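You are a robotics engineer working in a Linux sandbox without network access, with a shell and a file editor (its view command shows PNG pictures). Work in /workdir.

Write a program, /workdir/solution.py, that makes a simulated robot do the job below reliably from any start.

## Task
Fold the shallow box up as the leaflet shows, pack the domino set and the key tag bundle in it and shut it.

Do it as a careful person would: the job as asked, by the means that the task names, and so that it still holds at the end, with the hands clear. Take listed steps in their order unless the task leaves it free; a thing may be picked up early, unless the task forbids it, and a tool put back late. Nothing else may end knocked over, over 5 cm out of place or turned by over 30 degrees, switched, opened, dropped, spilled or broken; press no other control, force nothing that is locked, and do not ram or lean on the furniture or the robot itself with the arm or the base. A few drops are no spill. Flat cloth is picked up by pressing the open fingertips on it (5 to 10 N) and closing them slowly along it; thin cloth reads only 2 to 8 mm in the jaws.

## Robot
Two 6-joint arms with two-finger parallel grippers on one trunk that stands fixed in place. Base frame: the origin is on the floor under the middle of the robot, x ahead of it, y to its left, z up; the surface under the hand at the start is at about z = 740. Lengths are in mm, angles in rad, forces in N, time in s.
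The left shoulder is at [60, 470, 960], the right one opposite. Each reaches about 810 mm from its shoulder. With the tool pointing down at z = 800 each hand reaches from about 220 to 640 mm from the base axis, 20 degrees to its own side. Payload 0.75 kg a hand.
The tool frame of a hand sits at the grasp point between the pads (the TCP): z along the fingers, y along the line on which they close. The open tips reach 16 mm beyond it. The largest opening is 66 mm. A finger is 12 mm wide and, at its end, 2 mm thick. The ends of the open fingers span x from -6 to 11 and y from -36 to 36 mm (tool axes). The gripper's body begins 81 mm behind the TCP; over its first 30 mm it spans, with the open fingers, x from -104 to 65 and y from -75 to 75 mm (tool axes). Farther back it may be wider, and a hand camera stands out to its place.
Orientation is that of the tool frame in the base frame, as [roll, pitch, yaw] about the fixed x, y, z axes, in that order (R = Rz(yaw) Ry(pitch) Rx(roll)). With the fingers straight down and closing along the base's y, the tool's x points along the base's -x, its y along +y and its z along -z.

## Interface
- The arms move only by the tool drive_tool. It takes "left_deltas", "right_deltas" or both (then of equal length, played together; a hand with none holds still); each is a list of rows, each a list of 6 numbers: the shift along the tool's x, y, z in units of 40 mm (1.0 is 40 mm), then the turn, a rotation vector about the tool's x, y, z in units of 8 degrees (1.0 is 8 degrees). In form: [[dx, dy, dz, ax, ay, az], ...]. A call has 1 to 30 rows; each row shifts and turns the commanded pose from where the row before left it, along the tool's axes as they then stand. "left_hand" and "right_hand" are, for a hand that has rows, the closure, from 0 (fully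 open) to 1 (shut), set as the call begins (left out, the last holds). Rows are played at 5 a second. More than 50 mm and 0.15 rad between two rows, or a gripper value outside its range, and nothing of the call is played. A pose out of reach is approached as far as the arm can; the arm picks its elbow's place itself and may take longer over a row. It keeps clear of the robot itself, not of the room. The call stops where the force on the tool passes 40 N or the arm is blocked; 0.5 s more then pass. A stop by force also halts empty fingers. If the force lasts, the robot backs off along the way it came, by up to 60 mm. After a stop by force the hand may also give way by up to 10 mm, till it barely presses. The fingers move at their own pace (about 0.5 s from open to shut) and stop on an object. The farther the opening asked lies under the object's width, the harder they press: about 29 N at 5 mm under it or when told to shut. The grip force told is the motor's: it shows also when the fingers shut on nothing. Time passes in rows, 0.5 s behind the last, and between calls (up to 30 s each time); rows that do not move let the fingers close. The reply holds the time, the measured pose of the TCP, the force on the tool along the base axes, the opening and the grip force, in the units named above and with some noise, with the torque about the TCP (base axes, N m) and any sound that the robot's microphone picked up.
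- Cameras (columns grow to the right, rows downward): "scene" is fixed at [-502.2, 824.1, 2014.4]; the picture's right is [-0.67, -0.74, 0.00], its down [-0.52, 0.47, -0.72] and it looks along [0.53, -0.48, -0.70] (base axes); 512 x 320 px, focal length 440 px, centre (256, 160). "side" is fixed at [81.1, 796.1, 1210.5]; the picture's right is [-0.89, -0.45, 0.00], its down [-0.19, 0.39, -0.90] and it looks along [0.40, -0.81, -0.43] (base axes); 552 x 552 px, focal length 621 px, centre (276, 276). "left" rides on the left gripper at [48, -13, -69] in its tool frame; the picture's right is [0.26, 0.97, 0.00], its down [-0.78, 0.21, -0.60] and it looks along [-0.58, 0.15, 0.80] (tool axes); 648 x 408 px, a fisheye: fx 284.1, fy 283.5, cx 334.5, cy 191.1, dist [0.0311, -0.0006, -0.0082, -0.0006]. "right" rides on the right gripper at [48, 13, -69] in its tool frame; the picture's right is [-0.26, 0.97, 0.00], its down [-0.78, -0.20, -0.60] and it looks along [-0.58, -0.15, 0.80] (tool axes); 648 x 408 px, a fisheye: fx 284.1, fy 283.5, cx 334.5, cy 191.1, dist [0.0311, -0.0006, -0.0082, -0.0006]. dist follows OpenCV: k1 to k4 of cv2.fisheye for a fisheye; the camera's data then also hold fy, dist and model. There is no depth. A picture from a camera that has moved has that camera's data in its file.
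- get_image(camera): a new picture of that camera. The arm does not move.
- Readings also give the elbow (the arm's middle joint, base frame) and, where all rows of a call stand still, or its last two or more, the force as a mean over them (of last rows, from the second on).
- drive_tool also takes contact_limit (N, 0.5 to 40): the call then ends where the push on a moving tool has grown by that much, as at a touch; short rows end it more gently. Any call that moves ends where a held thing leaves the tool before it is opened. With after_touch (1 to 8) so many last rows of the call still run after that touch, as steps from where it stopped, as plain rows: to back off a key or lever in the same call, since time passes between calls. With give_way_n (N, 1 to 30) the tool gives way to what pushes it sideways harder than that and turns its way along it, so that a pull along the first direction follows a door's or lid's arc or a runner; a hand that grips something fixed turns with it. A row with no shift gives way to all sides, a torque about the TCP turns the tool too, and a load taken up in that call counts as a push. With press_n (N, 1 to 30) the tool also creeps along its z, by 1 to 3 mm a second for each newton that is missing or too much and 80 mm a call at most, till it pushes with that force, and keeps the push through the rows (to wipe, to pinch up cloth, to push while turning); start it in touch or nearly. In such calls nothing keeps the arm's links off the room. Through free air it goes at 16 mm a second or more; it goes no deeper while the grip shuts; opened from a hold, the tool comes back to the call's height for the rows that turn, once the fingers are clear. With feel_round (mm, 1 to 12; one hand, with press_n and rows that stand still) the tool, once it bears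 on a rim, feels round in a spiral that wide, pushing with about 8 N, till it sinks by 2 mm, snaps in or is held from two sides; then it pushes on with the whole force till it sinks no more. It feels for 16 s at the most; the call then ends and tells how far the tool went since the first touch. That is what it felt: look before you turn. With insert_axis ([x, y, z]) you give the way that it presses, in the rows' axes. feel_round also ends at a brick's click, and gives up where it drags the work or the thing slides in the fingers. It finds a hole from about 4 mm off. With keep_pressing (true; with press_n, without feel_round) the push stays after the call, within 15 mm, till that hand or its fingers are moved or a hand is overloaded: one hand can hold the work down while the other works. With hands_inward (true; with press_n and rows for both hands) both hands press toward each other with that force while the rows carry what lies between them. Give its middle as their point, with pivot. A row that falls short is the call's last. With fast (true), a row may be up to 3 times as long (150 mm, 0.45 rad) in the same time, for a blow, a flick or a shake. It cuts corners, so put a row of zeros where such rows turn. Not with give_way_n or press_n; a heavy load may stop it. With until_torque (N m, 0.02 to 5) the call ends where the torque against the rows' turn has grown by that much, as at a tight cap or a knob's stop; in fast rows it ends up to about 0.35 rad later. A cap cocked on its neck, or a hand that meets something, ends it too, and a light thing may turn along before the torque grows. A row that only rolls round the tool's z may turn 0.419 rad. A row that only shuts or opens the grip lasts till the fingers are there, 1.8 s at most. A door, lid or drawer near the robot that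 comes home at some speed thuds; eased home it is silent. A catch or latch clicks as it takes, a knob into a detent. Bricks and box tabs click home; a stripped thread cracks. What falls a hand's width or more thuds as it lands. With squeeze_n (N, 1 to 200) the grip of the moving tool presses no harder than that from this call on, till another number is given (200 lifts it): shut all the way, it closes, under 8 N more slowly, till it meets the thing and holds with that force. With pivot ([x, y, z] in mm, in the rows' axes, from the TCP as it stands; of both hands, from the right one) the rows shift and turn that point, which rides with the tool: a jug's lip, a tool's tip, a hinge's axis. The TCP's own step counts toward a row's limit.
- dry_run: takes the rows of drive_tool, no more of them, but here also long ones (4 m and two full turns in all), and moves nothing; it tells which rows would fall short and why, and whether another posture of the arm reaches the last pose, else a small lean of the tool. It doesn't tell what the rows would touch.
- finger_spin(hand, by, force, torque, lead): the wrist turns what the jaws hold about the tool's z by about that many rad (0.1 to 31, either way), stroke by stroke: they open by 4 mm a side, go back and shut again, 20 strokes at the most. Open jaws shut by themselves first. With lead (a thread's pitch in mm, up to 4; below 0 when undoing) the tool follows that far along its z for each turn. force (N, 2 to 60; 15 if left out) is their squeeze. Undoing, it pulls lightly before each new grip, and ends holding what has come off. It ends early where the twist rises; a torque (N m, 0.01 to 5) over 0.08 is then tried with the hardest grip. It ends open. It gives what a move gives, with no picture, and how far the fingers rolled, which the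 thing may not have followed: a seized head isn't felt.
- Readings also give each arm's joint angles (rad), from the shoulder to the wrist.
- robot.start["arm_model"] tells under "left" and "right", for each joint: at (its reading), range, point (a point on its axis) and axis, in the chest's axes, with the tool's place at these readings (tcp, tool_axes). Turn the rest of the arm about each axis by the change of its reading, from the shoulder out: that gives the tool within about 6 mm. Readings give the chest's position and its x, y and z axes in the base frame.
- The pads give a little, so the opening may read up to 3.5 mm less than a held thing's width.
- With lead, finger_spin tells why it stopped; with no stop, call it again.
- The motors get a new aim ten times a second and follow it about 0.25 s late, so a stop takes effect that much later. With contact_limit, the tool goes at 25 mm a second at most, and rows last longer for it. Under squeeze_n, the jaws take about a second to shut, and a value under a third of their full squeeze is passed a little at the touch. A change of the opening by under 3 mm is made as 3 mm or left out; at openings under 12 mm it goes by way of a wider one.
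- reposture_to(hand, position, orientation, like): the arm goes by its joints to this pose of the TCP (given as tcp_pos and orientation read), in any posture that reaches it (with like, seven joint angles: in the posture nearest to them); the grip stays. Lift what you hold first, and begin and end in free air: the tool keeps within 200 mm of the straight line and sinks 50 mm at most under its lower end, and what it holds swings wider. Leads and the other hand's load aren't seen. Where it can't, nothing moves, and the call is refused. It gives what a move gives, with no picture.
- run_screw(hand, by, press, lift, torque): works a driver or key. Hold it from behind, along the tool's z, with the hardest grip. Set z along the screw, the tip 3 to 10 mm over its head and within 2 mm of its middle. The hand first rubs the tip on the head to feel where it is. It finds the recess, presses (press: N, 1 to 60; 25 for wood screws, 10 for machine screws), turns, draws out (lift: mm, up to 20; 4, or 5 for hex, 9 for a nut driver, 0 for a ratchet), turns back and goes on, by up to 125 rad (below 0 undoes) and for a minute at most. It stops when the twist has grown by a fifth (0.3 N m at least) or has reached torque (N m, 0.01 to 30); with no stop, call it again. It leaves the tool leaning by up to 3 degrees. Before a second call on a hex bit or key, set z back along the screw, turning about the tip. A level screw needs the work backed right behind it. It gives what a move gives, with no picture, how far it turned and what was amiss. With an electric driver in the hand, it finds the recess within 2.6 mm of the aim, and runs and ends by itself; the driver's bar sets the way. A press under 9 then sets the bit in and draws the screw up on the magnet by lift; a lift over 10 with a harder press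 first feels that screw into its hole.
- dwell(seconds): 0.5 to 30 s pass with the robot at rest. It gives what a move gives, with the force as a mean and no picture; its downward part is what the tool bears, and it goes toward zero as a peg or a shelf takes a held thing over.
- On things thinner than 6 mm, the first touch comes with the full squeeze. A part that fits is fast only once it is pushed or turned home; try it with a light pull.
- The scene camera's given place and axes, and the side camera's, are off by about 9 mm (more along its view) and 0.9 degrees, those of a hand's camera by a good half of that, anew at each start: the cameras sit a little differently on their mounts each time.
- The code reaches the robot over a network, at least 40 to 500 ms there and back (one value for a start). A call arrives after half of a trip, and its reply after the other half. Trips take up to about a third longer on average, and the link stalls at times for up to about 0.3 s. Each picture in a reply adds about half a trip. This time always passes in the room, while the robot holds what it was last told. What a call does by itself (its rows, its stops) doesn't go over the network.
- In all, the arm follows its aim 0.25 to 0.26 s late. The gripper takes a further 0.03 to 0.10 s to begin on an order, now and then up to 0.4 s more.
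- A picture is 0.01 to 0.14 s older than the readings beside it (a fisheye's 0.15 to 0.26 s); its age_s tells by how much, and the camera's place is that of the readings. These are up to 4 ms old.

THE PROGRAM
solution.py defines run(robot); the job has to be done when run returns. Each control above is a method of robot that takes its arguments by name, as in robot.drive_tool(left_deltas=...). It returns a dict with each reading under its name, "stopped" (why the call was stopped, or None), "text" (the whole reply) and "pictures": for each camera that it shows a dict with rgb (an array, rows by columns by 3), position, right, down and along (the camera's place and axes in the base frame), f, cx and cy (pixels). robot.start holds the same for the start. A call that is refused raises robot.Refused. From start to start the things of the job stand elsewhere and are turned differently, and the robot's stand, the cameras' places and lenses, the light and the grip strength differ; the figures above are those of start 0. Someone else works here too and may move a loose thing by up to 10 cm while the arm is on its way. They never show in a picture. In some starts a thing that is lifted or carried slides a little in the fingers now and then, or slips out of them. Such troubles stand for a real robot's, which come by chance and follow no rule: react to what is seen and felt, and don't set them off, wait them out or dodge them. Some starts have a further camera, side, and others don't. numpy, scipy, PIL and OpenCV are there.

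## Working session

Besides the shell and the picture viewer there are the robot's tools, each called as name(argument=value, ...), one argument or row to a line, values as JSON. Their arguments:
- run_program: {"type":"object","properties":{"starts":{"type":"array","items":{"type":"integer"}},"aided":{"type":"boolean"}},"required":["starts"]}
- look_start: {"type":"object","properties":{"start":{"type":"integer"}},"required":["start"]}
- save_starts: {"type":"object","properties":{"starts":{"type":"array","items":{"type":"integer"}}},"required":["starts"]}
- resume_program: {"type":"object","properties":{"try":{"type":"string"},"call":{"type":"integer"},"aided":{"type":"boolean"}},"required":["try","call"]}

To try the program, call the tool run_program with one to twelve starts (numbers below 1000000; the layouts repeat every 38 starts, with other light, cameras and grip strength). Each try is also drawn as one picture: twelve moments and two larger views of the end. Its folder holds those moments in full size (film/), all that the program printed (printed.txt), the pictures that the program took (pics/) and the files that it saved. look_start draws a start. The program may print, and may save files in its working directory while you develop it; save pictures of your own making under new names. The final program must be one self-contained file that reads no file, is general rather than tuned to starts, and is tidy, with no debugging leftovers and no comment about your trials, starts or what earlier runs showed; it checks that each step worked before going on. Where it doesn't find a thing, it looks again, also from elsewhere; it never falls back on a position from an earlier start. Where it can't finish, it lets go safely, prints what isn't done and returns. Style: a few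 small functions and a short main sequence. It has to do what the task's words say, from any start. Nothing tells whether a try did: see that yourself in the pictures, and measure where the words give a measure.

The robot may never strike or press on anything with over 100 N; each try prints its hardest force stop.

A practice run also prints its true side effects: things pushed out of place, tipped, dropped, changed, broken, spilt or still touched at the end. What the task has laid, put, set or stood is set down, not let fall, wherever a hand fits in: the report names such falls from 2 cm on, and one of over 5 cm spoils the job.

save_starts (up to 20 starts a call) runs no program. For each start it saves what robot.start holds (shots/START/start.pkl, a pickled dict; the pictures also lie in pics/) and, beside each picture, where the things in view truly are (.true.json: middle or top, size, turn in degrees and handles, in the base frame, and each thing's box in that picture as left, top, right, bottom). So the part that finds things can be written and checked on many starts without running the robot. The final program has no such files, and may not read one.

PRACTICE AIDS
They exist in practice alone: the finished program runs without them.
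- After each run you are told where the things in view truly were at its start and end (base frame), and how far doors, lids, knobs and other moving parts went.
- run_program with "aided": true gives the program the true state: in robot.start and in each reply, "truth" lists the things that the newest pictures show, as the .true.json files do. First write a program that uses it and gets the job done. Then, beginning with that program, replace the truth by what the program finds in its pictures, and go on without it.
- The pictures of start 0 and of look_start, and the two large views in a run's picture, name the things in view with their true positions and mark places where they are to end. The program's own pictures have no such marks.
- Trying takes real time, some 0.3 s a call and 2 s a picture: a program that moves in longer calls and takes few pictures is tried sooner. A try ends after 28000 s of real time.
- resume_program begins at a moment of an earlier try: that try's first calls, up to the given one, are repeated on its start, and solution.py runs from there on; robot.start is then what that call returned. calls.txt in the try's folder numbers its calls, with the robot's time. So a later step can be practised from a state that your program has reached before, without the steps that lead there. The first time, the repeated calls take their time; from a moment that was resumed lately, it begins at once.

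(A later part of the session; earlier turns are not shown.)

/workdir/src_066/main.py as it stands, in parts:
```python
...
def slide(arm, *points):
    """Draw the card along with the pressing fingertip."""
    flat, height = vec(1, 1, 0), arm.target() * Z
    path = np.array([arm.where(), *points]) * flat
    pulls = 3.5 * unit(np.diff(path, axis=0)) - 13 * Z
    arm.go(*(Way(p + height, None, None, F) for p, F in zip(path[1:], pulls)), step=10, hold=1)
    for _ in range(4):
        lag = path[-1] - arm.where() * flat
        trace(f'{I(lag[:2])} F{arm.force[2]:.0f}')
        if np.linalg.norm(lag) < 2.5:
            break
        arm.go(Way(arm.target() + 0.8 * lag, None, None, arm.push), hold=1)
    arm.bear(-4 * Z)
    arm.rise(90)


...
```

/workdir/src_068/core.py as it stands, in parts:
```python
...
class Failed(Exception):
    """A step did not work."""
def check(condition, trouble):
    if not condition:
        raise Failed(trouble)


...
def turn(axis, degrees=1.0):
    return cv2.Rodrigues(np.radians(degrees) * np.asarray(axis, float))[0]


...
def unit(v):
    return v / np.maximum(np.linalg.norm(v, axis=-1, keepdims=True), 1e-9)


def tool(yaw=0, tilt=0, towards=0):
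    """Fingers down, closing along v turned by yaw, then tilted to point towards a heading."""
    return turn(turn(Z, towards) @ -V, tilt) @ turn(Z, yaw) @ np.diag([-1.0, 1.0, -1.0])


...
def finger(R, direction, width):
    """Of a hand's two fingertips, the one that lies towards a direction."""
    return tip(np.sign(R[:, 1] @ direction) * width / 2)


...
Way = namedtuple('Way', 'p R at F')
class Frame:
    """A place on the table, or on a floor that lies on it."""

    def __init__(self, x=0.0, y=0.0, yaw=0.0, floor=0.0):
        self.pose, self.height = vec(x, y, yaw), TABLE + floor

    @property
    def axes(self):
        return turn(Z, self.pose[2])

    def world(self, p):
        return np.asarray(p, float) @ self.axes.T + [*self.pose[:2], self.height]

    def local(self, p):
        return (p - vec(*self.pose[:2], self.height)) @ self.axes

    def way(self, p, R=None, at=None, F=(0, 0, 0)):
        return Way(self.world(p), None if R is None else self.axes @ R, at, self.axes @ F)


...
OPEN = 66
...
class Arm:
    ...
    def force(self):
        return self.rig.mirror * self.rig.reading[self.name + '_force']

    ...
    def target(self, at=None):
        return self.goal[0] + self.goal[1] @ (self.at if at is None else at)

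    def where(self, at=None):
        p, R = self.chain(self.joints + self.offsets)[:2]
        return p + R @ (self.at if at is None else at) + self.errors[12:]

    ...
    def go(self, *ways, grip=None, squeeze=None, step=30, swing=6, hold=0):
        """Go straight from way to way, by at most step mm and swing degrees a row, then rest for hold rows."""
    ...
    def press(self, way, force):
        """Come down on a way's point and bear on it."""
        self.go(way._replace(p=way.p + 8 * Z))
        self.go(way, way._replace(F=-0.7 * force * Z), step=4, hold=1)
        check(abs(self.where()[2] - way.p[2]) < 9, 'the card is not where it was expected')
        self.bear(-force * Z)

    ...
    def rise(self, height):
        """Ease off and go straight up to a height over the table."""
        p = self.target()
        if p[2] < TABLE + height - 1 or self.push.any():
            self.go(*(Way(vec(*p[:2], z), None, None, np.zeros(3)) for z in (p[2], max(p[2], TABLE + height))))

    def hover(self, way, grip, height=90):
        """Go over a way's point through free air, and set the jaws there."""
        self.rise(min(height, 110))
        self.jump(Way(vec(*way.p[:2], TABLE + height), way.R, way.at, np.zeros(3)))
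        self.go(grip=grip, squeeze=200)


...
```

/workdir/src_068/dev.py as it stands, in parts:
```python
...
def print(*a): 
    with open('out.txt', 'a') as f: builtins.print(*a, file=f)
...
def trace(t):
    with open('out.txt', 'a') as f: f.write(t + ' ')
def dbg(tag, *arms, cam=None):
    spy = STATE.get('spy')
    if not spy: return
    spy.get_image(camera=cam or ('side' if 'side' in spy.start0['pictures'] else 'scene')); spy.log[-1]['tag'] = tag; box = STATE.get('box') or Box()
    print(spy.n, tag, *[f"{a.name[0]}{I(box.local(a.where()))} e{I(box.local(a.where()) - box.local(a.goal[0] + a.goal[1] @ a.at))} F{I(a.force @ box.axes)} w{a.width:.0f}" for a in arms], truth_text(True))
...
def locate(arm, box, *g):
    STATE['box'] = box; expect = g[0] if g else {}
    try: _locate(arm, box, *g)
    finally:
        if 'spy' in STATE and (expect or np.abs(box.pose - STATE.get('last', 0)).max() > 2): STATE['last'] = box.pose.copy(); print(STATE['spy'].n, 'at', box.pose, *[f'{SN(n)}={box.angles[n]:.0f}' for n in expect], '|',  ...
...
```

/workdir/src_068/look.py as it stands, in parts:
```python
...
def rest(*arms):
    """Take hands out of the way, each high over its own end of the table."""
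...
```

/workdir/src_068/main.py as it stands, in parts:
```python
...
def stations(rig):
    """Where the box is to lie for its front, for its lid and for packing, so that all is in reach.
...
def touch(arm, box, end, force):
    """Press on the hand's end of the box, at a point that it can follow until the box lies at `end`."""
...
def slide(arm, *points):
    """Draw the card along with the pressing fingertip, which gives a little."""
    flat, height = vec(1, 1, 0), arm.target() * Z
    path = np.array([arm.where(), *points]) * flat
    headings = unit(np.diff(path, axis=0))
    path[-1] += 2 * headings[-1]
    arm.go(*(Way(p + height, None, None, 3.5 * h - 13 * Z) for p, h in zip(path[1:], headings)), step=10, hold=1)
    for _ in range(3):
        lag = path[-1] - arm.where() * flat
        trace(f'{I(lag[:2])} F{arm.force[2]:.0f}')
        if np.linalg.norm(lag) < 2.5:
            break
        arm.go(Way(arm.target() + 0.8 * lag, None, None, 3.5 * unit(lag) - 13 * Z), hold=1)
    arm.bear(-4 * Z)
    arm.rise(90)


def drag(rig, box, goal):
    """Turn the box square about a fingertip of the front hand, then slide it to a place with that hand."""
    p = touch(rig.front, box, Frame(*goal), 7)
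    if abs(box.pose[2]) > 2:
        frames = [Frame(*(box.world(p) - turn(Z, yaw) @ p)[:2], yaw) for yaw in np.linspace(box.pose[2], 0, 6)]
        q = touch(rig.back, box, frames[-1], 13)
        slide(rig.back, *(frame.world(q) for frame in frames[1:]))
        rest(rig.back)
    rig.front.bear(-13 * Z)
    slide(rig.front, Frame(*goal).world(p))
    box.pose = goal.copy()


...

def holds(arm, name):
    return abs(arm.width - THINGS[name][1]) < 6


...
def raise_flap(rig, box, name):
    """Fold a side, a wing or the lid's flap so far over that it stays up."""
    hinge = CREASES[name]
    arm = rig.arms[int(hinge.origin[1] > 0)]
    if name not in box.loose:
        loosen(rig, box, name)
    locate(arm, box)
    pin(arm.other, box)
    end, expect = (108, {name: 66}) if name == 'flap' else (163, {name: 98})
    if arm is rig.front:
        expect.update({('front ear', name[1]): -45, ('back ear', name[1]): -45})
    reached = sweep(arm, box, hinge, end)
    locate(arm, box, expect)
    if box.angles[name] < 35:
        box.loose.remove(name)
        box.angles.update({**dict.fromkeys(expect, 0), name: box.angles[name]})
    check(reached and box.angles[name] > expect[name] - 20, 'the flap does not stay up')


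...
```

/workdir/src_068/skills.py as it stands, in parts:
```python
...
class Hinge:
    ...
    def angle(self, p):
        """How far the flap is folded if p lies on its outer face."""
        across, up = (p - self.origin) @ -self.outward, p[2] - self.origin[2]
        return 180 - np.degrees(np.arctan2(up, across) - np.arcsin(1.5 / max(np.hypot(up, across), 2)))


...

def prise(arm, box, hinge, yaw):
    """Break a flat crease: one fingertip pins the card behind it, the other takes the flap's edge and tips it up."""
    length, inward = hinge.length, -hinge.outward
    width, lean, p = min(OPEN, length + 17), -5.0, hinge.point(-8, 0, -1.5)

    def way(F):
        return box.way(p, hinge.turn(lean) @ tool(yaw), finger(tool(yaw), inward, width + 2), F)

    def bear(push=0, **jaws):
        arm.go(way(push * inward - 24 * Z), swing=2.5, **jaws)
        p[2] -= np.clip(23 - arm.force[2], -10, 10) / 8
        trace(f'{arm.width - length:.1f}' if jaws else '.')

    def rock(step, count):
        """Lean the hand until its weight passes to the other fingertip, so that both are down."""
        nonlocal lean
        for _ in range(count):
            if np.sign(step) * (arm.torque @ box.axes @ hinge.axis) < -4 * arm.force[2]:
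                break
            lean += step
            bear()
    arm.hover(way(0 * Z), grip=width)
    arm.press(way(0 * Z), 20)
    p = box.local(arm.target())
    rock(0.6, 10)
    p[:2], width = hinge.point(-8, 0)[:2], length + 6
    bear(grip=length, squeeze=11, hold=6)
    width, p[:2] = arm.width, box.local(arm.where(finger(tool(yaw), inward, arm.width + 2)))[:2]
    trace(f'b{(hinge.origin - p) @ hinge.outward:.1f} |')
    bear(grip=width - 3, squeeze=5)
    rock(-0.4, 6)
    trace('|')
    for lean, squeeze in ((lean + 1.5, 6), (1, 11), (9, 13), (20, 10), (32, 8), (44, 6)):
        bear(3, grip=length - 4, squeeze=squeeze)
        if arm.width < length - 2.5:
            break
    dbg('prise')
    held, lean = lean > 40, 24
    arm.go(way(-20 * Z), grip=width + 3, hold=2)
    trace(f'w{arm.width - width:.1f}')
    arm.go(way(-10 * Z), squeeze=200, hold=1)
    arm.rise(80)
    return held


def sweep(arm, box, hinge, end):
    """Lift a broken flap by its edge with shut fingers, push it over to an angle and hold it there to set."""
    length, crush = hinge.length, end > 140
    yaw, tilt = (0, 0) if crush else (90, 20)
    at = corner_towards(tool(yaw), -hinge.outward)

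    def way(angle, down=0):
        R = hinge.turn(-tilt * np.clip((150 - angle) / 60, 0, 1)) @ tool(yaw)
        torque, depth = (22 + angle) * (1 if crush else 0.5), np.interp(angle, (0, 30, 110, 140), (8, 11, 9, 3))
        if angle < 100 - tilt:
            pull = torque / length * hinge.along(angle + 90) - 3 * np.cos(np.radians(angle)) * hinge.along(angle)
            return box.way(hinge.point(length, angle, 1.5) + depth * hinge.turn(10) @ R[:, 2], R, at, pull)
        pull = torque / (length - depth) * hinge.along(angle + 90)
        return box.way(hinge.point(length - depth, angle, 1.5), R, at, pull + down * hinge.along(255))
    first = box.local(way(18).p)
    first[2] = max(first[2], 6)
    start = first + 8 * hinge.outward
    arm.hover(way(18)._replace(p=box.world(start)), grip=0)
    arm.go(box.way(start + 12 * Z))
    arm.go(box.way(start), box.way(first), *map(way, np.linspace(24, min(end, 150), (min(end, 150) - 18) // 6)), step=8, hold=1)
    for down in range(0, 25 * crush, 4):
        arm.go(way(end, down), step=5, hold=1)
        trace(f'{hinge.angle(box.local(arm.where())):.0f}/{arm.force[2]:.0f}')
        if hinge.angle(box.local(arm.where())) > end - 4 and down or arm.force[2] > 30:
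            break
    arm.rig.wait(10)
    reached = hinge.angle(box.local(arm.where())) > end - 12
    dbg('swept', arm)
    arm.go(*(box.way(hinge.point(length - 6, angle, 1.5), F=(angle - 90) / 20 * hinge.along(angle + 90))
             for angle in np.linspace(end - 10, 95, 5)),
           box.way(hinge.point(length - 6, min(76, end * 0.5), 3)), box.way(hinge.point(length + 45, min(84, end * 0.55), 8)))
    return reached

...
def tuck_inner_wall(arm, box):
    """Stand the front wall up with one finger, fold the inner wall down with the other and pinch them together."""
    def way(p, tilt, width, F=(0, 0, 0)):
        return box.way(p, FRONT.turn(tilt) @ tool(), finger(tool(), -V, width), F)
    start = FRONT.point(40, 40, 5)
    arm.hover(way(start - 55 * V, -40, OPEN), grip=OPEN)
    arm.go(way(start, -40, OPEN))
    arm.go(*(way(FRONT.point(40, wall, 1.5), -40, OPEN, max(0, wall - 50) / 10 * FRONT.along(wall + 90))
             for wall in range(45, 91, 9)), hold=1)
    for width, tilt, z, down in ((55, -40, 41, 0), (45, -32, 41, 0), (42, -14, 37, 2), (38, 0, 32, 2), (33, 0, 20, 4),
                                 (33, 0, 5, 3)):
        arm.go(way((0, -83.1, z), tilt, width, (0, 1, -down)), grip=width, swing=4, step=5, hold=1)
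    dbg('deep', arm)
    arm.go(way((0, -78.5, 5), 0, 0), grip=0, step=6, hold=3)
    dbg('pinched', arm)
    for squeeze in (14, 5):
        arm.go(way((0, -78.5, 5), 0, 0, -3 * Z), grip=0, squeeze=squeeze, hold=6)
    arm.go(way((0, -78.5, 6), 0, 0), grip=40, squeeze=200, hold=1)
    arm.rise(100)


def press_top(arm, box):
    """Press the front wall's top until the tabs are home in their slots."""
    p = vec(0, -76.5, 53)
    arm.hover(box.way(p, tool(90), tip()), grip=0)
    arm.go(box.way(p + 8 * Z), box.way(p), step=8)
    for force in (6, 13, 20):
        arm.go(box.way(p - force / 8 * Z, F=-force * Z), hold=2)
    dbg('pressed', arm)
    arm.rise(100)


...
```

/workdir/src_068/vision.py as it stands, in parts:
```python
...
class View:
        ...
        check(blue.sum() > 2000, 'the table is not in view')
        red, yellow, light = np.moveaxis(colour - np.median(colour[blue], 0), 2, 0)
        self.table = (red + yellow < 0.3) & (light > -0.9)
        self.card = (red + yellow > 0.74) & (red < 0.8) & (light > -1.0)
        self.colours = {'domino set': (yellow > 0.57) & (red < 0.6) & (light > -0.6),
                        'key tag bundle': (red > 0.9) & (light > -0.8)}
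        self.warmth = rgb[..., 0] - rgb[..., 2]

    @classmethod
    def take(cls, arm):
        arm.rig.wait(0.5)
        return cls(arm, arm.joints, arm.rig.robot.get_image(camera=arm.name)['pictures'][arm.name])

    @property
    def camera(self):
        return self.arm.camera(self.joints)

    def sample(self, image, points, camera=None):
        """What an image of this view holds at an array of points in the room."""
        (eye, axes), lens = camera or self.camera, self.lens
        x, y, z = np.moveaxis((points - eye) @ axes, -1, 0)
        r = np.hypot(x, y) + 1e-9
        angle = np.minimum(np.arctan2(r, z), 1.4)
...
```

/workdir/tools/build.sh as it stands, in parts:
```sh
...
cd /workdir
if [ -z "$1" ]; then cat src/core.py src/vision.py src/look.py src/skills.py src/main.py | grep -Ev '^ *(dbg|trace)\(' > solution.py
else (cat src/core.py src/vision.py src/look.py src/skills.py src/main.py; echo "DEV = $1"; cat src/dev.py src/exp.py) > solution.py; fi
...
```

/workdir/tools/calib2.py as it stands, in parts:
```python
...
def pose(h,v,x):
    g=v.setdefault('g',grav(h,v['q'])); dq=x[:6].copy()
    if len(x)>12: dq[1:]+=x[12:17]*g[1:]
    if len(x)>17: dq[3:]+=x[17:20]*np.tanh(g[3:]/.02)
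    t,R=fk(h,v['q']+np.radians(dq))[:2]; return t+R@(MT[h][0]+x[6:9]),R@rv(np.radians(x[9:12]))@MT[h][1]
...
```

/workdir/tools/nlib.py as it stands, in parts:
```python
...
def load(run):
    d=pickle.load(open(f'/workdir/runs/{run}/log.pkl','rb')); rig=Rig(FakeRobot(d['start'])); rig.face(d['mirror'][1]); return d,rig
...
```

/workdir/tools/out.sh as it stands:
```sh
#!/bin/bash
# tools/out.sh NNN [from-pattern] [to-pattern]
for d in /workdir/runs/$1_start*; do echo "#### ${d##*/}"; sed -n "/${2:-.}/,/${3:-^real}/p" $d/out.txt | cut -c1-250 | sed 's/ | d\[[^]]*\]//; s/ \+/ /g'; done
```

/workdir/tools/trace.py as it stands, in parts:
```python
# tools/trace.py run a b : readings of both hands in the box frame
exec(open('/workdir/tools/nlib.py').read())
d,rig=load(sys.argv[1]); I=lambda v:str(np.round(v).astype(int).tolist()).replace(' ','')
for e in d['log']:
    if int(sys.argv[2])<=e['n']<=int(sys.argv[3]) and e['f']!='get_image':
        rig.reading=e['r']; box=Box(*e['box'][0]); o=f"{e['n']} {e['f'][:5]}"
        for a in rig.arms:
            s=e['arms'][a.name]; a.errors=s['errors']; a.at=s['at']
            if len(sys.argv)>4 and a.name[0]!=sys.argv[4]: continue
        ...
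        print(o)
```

```bash
cd /workdir; python tools/trace.py 068_start12 544 551 l | cut -c1-90; echo; python tools/trace.py 068_start16 408 415 r | cut -c1-90; echo;  python tools/trace.py 068_start0 413 420 r | cut -c1-90; echo; python tools/trace.py 068_start7 244 256 r | cut -c1-90;  python tools/trace.py 068_start12 260 267 l | cut -c1-90; python tools/trace.py 068_start16 564 571 l | cut -c1-90
```

```text
544 drive | l[-2,-83,5] e[-2,1,0] F[1,0,3] ff[0,1,-3] w31.7 g2
546 drive | l[-1,-77,5] e[-1,2,0] F[2,2,-4] ff[0,0,0] w8.3 g17
548 drive | l[-1,-77,5] e[-1,1,0] F[-2,0,7] ff[0,0,-3] w8.3 g17
549 drive | l[-1,-77,5] e[-1,2,0] F[-1,0,8] ff[0,0,-3] w8.3 g18
550 drive | l[-1,-79,5] e[-1,0,-1] F[0,1,-2] ff[0,0,0] w40.3 g0
551 drive | l[0,-81,100] e[0,-2,0] F[-1,0,-2] ff[0,0,0] w40.3 g0

408 drive | r[-1,-83,7] e[-1,0,2] F[1,0,4] ff[0,1,-3] w31.6 g2
410 drive | r[-1,-77,8] e[-1,1,3] F[1,2,-1] ff[0,0,0] w8.4 g23
412 drive | r[-1,-77,8] e[-1,1,3] F[-2,-1,10] ff[0,0,-3] w8.4 g14
413 drive | r[-1,-77,6] e[-1,1,1] F[0,1,7] ff[0,0,-3] w9.2 g5
414 drive | r[-1,-79,5] e[-1,-1,-1] F[1,1,-1] ff[0,0,0] w40.0 g0
415 drive | r[0,-80,99] e[0,-2,-1] F[1,0,-1] ff[0,0,0] w40.0 g0

413 drive | r[-2,-83,4] e[-2,0,-1] F[0,-1,10] ff[0,1,-3] w33.0 g1
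415 drive | r[-1,-79,4] e[-1,-1,-1] F[1,2,2] ff[0,0,0] w8.3 g25
417 drive | r[-1,-79,5] e[-1,0,0] F[-1,-1,9] ff[0,0,-3] w8.5 g15
418 drive | r[-1,-79,4] e[-1,-1,-1] F[-2,1,7] ff[0,0,-3] w9.0 g7
419 drive | r[-1,-84,4] e[-1,-5,-2] F[0,0,-1] ff[0,0,0] w39.9 g0
420 drive | r[1,-81,97] e[1,-2,-3] F[0,0,-1] ff[0,0,0] w39.9 g0

244 drive | r[71,-58,3] e[0,0,2] F[-3,-2,22] ff[0,0,-24] w53.3 g5
245 drive | r[71,-58,3] e[0,0,1] F[-1,0,22] ff[0,0,-24] w53.3 g5
246 drive | r[71,-58,3] e[0,1,2] F[-2,-1,22] ff[0,0,-24] w53.3 g6
247 drive | r[72,-59,3] e[0,0,2] F[-4,-2,22] ff[0,0,-24] w52.8 g4
248 drive | r[72,-58,3] e[0,0,2] F[6,1,18] ff[-3,0,-24] w52.6 g5
249 drive | r[71,-58,3] e[0,0,2] F[5,0,19] ff[-3,0,-24] w52.4 g10
250 drive | r[71,-58,3] e[0,0,3] F[5,0,18] ff[-3,0,-24] w51.9 g12
251 drive | r[71,-58,4] e[0,0,4] F[5,0,20] ff[-3,0,-24] w51.5 g9
252 drive | r[71,-59,2] e[-1,-1,3] F[7,2,20] ff[-3,0,-24] w50.7 g7
253 drive | r[70,-59,2] e[-1,-1,4] F[-1,-3,29] ff[-3,0,-24] w49.7 g4
255 drive | r[74,-57,7] e[3,2,7] F[0,1,0] ff[0,0,-20] w53.6 g0
260 drive | l[69,-60,4] e[1,-2,0] F[4,3,16] ff[0,0,-24] w56.8 g9
261 drive | l[68,-60,4] e[-1,0,1] F[0,2,15] ff[0,0,-24] w56.8 g7
262 drive | l[69,-59,4] e[0,0,2] F[-5,-2,24] ff[0,0,-24] w56.6 g6
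263 drive | l[69,-61,4] e[0,-1,3] F[5,1,18] ff[-3,0,-24] w56.5 g6
264 drive | l[69,-61,3] e[0,-1,3] F[6,0,18] ff[-3,0,-24] w56.3 g9
265 drive | l[69,-61,4] e[0,-1,4] F[5,1,19] ff[-3,0,-24] w55.8 g12
266 drive | l[68,-61,3] e[-1,-1,4] F[5,0,19] ff[-3,0,-24] w55.0 g9
267 drive | l[64,-61,1] e[-5,-1,2] F[3,-1,20] ff[-3,0,-24] w46.1 g0
564 drive | l[63,236,4] e[0,0,2] F[-4,2,24] ff[0,0,-24] w50.0 g5
565 drive | l[63,236,4] e[0,0,2] F[-4,2,24] ff[0,0,-24] w50.0 g5
566 drive | l[64,236,4] e[0,0,1] F[-5,1,22] ff[0,0,-24] w48.8 g3
567 drive | l[64,236,4] e[0,0,2] F[8,-1,16] ff[-3,0,-24] w48.4 g6
568 drive | l[64,236,4] e[1,0,3] F[7,-2,16] ff[-3,0,-24] w48.0 g10
569 drive | l[63,236,4] e[-1,0,3] F[6,0,19] ff[-3,0,-24] w47.6 g12
570 drive | l[63,236,4] e[-1,0,4] F[3,2,22] ff[-3,0,-24] w47.2 g9
571 drive | l[58,236,0] e[-5,0,1] F[1,1,19] ff[-3,0,-24] w35.2 g0
```

```bash
cd /workdir; python tools/trace.py 068_start12 592 596 l | cut -c1-90; python tools/trace.py 068_start12 638 642 l | cut -c1-90; python - <<'E'
import pickle
d=pickle.load(open('/workdir/runs/068_start12/log.pkl','rb'))
for e in d['log']:
    if e['n'] in (546,548,549): print(e['n'], e['r']['t'], [l for l in e['r']['text'].split('\n') if not l.startswith(('left_','right_','chest'))])
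print([ (e['n'], round(e['r']['left_grip_force'])) for e in d['log'] if e['f']=='drive_tool' and e['r']['left_width']<3][:6])
print([ (e['n'], round(e['r']['right_grip_force'])) for e in d['log'] if e['f']=='drive_tool' and e['r']['right_width']<3][:6])
E
grep -A3 -E "^(546|548|549)\b" runs/068_start12/calls.txt | cut -c1-200 | head
```

```text
592 drive | l[-2,-73,4] e[-2,6,-1] F[5,9,-6] ff[0,0,0] w8.2 g33
594 drive | l[-2,-72,4] e[-2,6,-1] F[1,7,1] ff[0,0,-3] w8.5 g14
595 drive | l[-2,-72,4] e[-2,6,-1] F[2,6,2] ff[0,0,-3] w9.0 g7
596 drive | l[0,-80,5] e[0,-2,-1] F[0,1,-2] ff[0,0,0] w39.8 g0
638 drive | l[-3,-71,3] e[-3,7,-2] F[5,9,-7] ff[0,0,0] w8.2 g34
640 drive | l[-3,-72,3] e[-3,7,-2] F[4,8,4] ff[0,0,-3] w8.5 g14
641 drive | l[-3,-72,3] e[-3,7,-2] F[1,7,0] ff[0,0,-3] w9.0 g8
642 drive | l[-1,-81,4] e[-1,-2,-2] F[0,0,-2] ff[0,0,0] w39.8 g0
546 803.5 ['t: 803.5', "left joints allow a turn about the tool's z of: [3.665, -2.269]"]
548 806.2 ['t: 806.2', "left joints allow a turn about the tool's z of: [3.665, -2.269]"]
549 808.4 ['t: 808.4', "left joints allow a turn about the tool's z of: [3.665, -2.269]"]
[(3, 27), (130, 23), (131, 24), (132, 23), (133, 23), (135, 23)]
[(1, 25), (3, 26), (64, 26), (135, 23), (136, 24), (137, 24)]
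546 803.5 s drive_tool
547 803.8 s get_image
548 806.2 s drive_tool
549 808.4 s drive_tool
550 809.6 s drive_tool
551 811.4 s drive_tool
552 811.7 s get_image
```

```bash
cd /workdir; python - <<'E'
s=open('src/main.py').read()
s=s.replace("arm.go(Way(arm.target() + 0.8 * lag, None, None, 3.5 * unit(lag) - 13 * Z), hold=1)","arm.go(Way(arm.target() + 0.8 * lag, None, None, arm.push), hold=1)")
a=s.index('def drag('); b=s.index('def holds(')
s=s[:a]+'''def drag(rig, box, point, goal):
    """Turn the box square about a fingertip of the front hand, then slide a point of it to a goal with that hand."""
    yaw = box.pose[2] if abs(box.pose[2]) < 2.5 else -np.sign(box.pose[2])
    end = Frame.through(point, goal, yaw)
    p = touch(rig.front, box, end, 7)
    if yaw != box.pose[2]:
        frames = [Frame.through(p, box.world(p), angle) for angle in np.linspace(box.pose[2], yaw, 6)]
        q = touch(rig.back, box, frames[-1], 13)
        slide(rig.back, *(frame.world(q) for frame in frames[1:]))
        rest(rig.back)
    rig.front.bear(-13 * Z)
    slide(rig.front, end.world(p))
    box.pose = end.pose


def place(rig, box, station, arm):
    """Bring the box to one of its stations; what counts is the end that is worked on there."""
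    point = (-58, 235, 0)[station] * V
    goal = Frame(*stations(rig)[station]).world(point)
    for _ in range(4):
        locate(arm, box)
        if np.all(abs(box.world(point) - goal) < (7, 10, 1)) and abs(box.pose[2]) < 4.5:
            return
        rest(*rig.arms)
        drag(rig, box, point, goal)
        rest(arm.other)
    raise Failed('the box does not slide into place')


'''+s[b:]
open('src/main.py','w').write(s)
s=open('src/core.py').read()
s=s.replace('''    @property
    def axes(self):''','''    @classmethod
    def through(cls, point, place, yaw):
        """The frame with a yaw that has one of its points at a place."""
        return cls(*(place - turn(Z, yaw) @ point)[:2], yaw)

    @property
    def axes(self):''')
open('src/core.py','w').write(s)
s=open('src/skills.py').read()
a=s.index('def prise('); b=s.index('def sweep(')
new='''def prise(arm, box, hinge, yaw):
    """Break a flat crease: one fingertip pins the card behind it, the other takes the flap's edge and tips it up."""
    length, inward, anchor = hinge.length, -hinge.outward, hinge.point(-9, 0, -1.5)
    width, lean, p = min(OPEN, length + 18), -5.0, anchor.copy()

    def way(F):
        return box.way(p, hinge.turn(lean) @ tool(yaw), finger(tool(yaw), inward, width + 2), F)

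    def bear(push=0, **jaws):
        arm.go(way(push * inward - 24 * Z), swing=3, **jaws)
        p[2] -= np.clip(22 - arm.force[2], -10, 10) / 8
        trace(f'{arm.width - length:.1f}' if jaws else '.')

    def rock(step, count):
        """Lean the hand until its weight passes to the other fingertip, so that both are down."""
        nonlocal lean
        for _ in range(count):
            if np.sign(step) * (arm.torque @ box.axes @ hinge.axis) < -4 * arm.force[2]:
                break
            lean += step
            bear()
    arm.hover(way(0 * Z), grip=width)
    arm.press(way(0 * Z), 20)
    p = box.local(arm.target())
    rock(0.6, 10)
    p[:2], width = anchor[:2], length + 7
    bear(grip=length - 4, squeeze=11, hold=6)
    bear(grip=arm.width - 3, squeeze=5)
    width, p[:2] = arm.width, box.local(arm.where(finger(tool(yaw), inward, arm.width + 2)))[:2]
    trace(f'b{(hinge.origin - p) @ hinge.outward:.1f} |')
    rock(-0.4, 6)
    width = arm.width
    for lean, squeeze in ((lean + 1.5, 6), (3, 12), (18, 12), (32, 9), (44, 6)):
        bear(5.5, grip=width - 9, squeeze=squeeze)
        if arm.width < width - 7:
            break
    dbg('prise', arm)
    arm.go(grip=width + 3, hold=2)
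    held, lean, p = lean > 40, 24, box.local(arm.where())
    arm.go(way(-8 * Z), squeeze=200, hold=1)
    arm.rise(80)
    return held


'''
s=s[:a]+new+s[b:]
a=s.index("    for width, tilt, z, down in ((55"); b=s.index("def press_top(")
s=s[:a]+'''    for width, tilt, z, down in ((55, -40, 41, 0), (45, -32, 41, 0), (42, -14, 37, 2), (38, 0, 32, 2), (33, 0, 20, 4),
                                 (33, 0, 9, 3), (25, 0, 9, 1), (17, 0, 9, 1)):
        arm.go(way((0, -83.1, z), tilt, width, (0, 1, -down)), grip=width, swing=4, step=5, hold=1)
        trace(f'w{arm.width:.0f}')
    dbg('deep', arm)
    arm.go(way((0, -78.5, 9), 0, 0), grip=0, hold=3)
    dbg('pinched', arm)
    check(arm.width < 12, 'the inner wall does not fold down')
    p = box.local(arm.where())
    for width, squeeze in ((0, 12), (10.5, 200), (0, 6)):      # the tabs find their slots as the pinch eases
        p[2] -= 2
        arm.go(way(p, 0, 0, -6 * Z), grip=width, squeeze=squeeze, hold=5)
        dbg(f'g{arm.rig.reading[arm.name + "_grip_force"]:.0f} w{arm.width:.1f}', arm)
    arm.go(way((0, -78.5, 8), 0, 0), grip=24, squeeze=200, hold=1)
    arm.go(grip=40)
    arm.rise(100)


'''+s[b:]
open('src/skills.py','w').write(s)
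E
tools/build.sh "dict(resume='068', stop=11)"
```

```text
(no output)
```

resume_program(
  try="068_start12",
  call=530,
  aided=true,
)

```text
start 12: the program ran to its end; ended at 842 s after 46 calls; force stops 0; side effects: flat box is still touched; picture: runs/069_start12/film.png
truly, at the start (base frame, mm): shallow box middle [455.0, 91.0, 741.0], turned 139.0 degrees; domino set middle [597.0, -294.0, 753.0], turned -140.0 degrees; shallow box inside top [454.0, 90.0, 743.0], turned 139.0 degrees; key tag bundle middle [428.0, 387.0, 752.0], turned -150.0 degrees; shallow box lid middle [319.0, -67.0, 741.0], turned to -0.0 degrees (shut 90.0, open 0.0); shallow box right front ear middle [448.0, 239.0, 741.0], turned to -0.0 degrees (shut 90.0, open 0.0); shallow box left lid wing middle [387.0, -129.0, 741.0], turned to 0.0 degrees (shut 90.0, open 0.0); shallow box back wall middle [385.0, 10.0, 741.0], turned to -0.0 degrees (shut 90.0, open 0.0); shallow box lid flap middle [256.0, -141.0, 741.0], turned to -0.0 degrees (shut 90.0, open 0.0); shallow box right lid wing middle [248.0, -10.0, 741.0], turned to 0.0 degrees (shut 90.0, open 0.0); shallow box left back ear middle [463.0, -56.0, 741.0], turned to 0.0 degrees (shut 90.0, open 0.0); shallow box right side middle [378.0, 157.0, 741.0], turned to 0.0 degrees (shut 90.0, open 0.0); shallow box right back ear middle [309.0, 76.0, 741.0], turned to 0.0 degrees (shut 90.0, open 0.0); shallow box front wall middle [524.0, 172.0, 741.0], turned to -0.0 degrees (shut 90.0, open 0.0); shallow box wall top middle [543.0, 194.0, 741.0], turned to -0.0 degrees (shut 90.0, open 0.0); shallow box inner wall middle [561.0, 215.0, 741.0], turned to 0.0 degrees (shut 90.0, open 0.0)
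truly, at the end (base frame, mm): shallow box middle [397.0, 75.0, 741.0], turned -179.0 degrees; domino set middle [430.0, -430.0, 753.0], turned -180.0 degrees; shallow box inside top [397.0, 73.0, 743.0], turned -179.0 degrees; key tag bundle middle [428.0, 387.0, 752.0], turned -150.0 degrees; shallow box back wall middle [400.0, -32.0, 741.0], turned to 0.0 degrees (shut 90.0, open 0.0); shallow box left back ear middle [496.0, -21.0, 766.0], turned to -44.6 degrees (shut 90.0, open 0.0); shallow box left side middle [473.0, 77.0, 767.0], turned to 90.0 degrees (shut 90.0, open 0.0); shallow box right back ear middle [304.0, -26.0, 766.0], turned to -43.2 degrees (shut 90.0, open 0.0); shallow box right side middle [320.0, 73.0, 767.0], turned to 90.0 degrees (shut 90.0, open 0.0); shallow box wall top middle [395.0, 153.0, 792.0], turned to 89.4 degrees (shut 90.0, open 0.0); shallow box right front ear middle [348.0, 152.0, 767.0], turned to 89.6 degrees (shut 90.0, open 0.0); shallow box lid middle [402.0, -134.0, 742.0], turned to -0.0 degrees (shut 90.0, open 0.0); shallow box inner wall middle [395.0, 149.0, 767.0], turned to 89.8 degrees (shut 90.0, open 0.0); shallow box front wall middle [395.0, 156.0, 767.0], turned to 89.4 degrees (shut 90.0, open 0.0); shallow box left front ear middle [442.0, 154.0, 767.0], turned to 89.6 degrees (shut 90.0, open 0.0); shallow box left lid wing middle [494.0, -134.0, 742.0], turned to 0.1 degrees (shut 90.0, open 0.0)
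truly, parts that move: shallow box lid turns from 90 (shut) to 0 (open) degrees: -0 at the start, -0 to -0 on the way, -0 at the end; shallow box right front ear turns from 90 (shut) to 0 (open) degrees: -0 at the start, -76.2 to 148.7 on the way, 89.6 at the end; shallow box left lid wing turns from 90 (shut) to 0 (open) degrees: 0 at the start, 0 to 0.1 on the way, 0.1 at the end; shallow box back wall turns from 90 (shut) to 0 (open) degrees: -0 at the start, -0.1 to 0.4 on the way, 0 at the end; shallow box lid flap turns from 90 (shut) to 0 (open) degrees: -0 at the start, -0 to 0.1 on the way, 0.1 at the end; shallow box right lid wing turns from 90 (shut) to 0 (open) degrees: 0 at the start, 0 to 0.1 on the way, 0.1 at the end; shallow box left back ear turns from 90 (shut) to 0 (open) degrees: 0 at the start, -78.3 to 0.1 on the way, -44.6 at the end; shallow box right side turns from 90 (shut) to 0 (open) degrees: 0 at the start, -0.4 to 160.1 on the way, 90 at the end
570 pressed l[0,-76,54] e[0,1,3] F[-2,-1,26] w0  IW90 WT89
576 at [404.6 -78.4 -1.3] front=92 | d[-0.4 -3.8 -0.3] 
real 74
```

```bash
cd /workdir; tools/out.sh 069
```

```text
#### 069_start12
resume (np.float64(0.0009999999999998484), '068_start12', 530)
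== 10 lock_front 530
534 at [402.2 -76.4 -1.5] FW52 IW23 LBE-45 LFE88 LS90 RBE-43 RFE88 RS90 WT53
w55 w45 w42 w38 543 STOP in row 4 (left hand): the held thing left the tool; the comman
w32 w32 547 STOP in row 2 (left hand): the held thing left the tool; the comman
w25 w18 551 deep l[-4,-81,7] e[-4,2,-2] F[1,3,0] w18 FW89 IW92 LFE90 RFE90 WT77
553 pinched l[-3,-77,7] e[-3,2,-2] F[2,4,-2] w8 IW109 WT71
554 heard: click, click
555 g13 w8.6 l[-3,-78,5] e[0,-1,1] F[0,-1,15] w9 IW100 WT80
557 g1 w11.4 l[-3,-76,4] e[0,1,1] F[-1,-1,14] w11 
559 g10 w9.8 l[-3,-76,4] e[0,0,3] F[-3,-3,20] w10 
563 tucked IW97 WT82
570 pressed l[0,-76,54] e[0,1,3] F[-2,-1,26] w0 IW90 WT89
576 at [404.6 -78.4 -1.3] front=92 
real 74
```

```bash
cd /workdir; python - <<'E'
s=open('src/skills.py').read()
s=s.replace('''        dbg(f'g{arm.rig.reading[arm.name + "_grip_force"]:.0f} w{arm.width:.1f}', arm)
''','''        if arm.rig.clicks:
            break
''').replace("        trace(f'w{arm.width:.0f}')\n","")
s=s.replace('''    length, crush = hinge.length, end > 140
    yaw, tilt = (0, 0) if crush else (90, 20)
''','''    length, (yaw, tilt, stiffness) = hinge.length, (0, 0, 1) if end > 140 else (90, 20, 0.5)
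''').replace("(22 + angle) * (1 if crush else 0.5)","(22 + angle) * stiffness")
s=s.replace('''    for down in range(0, 25 * crush, 4):
        arm.go(way(end, down), step=5, hold=1)
        trace(f'{hinge.angle(box.local(arm.where())):.0f}/{arm.force[2]:.0f}')
        if hinge.angle(box.local(arm.where())) > end - 4 and down or arm.force[2] > 30:
''','''    for down in range(4 * (end > 160), 25, 4):      # the ears make a side hard to press down
        arm.go(way(end, down), step=5, hold=1)
        trace(f'{hinge.angle(box.local(arm.where())):.0f}/{arm.force[2]:.0f}')
        if end < 160 or hinge.angle(box.local(arm.where())) > end - 4 or arm.force[2] > 30:
''')
open('src/skills.py','w').write(s)
s=open('src/main.py').read()
s=s.replace('''    end, expect = (108, {name: 66}) if name == 'flap' else (163, {name: 98})
    if arm is rig.front:
        expect.update({('front ear', name[1]): -45, ('back ear', name[1]): -45})
''','''    end, expect = (108, {name: 66}) if name == 'flap' else (154, {name: 96})
    if arm is rig.front:
        end, expect = 163, {name: 96, ('front ear', name[1]): -45, ('back ear', name[1]): -45}
''')
open('src/main.py','w').write(s)
E
cat > tools/brief.sh <<'E'
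#!/bin/bash
# only the trouble in a run
for d in /workdir/runs/$1_start*; do echo "#### ${d##*/}"; grep -E "${2:-RETRY|FAILED|Error|REFUSED|SHORT|ALL DONE|force on|blocked}" $d/out.txt | cut -c1-${3:-210} | sed 's/ | d\[[^]]*\]//; s/ \+/ /g'; done
E
chmod +x tools/brief.sh; tools/build.sh "dict()"
```

```text
(no output)
```

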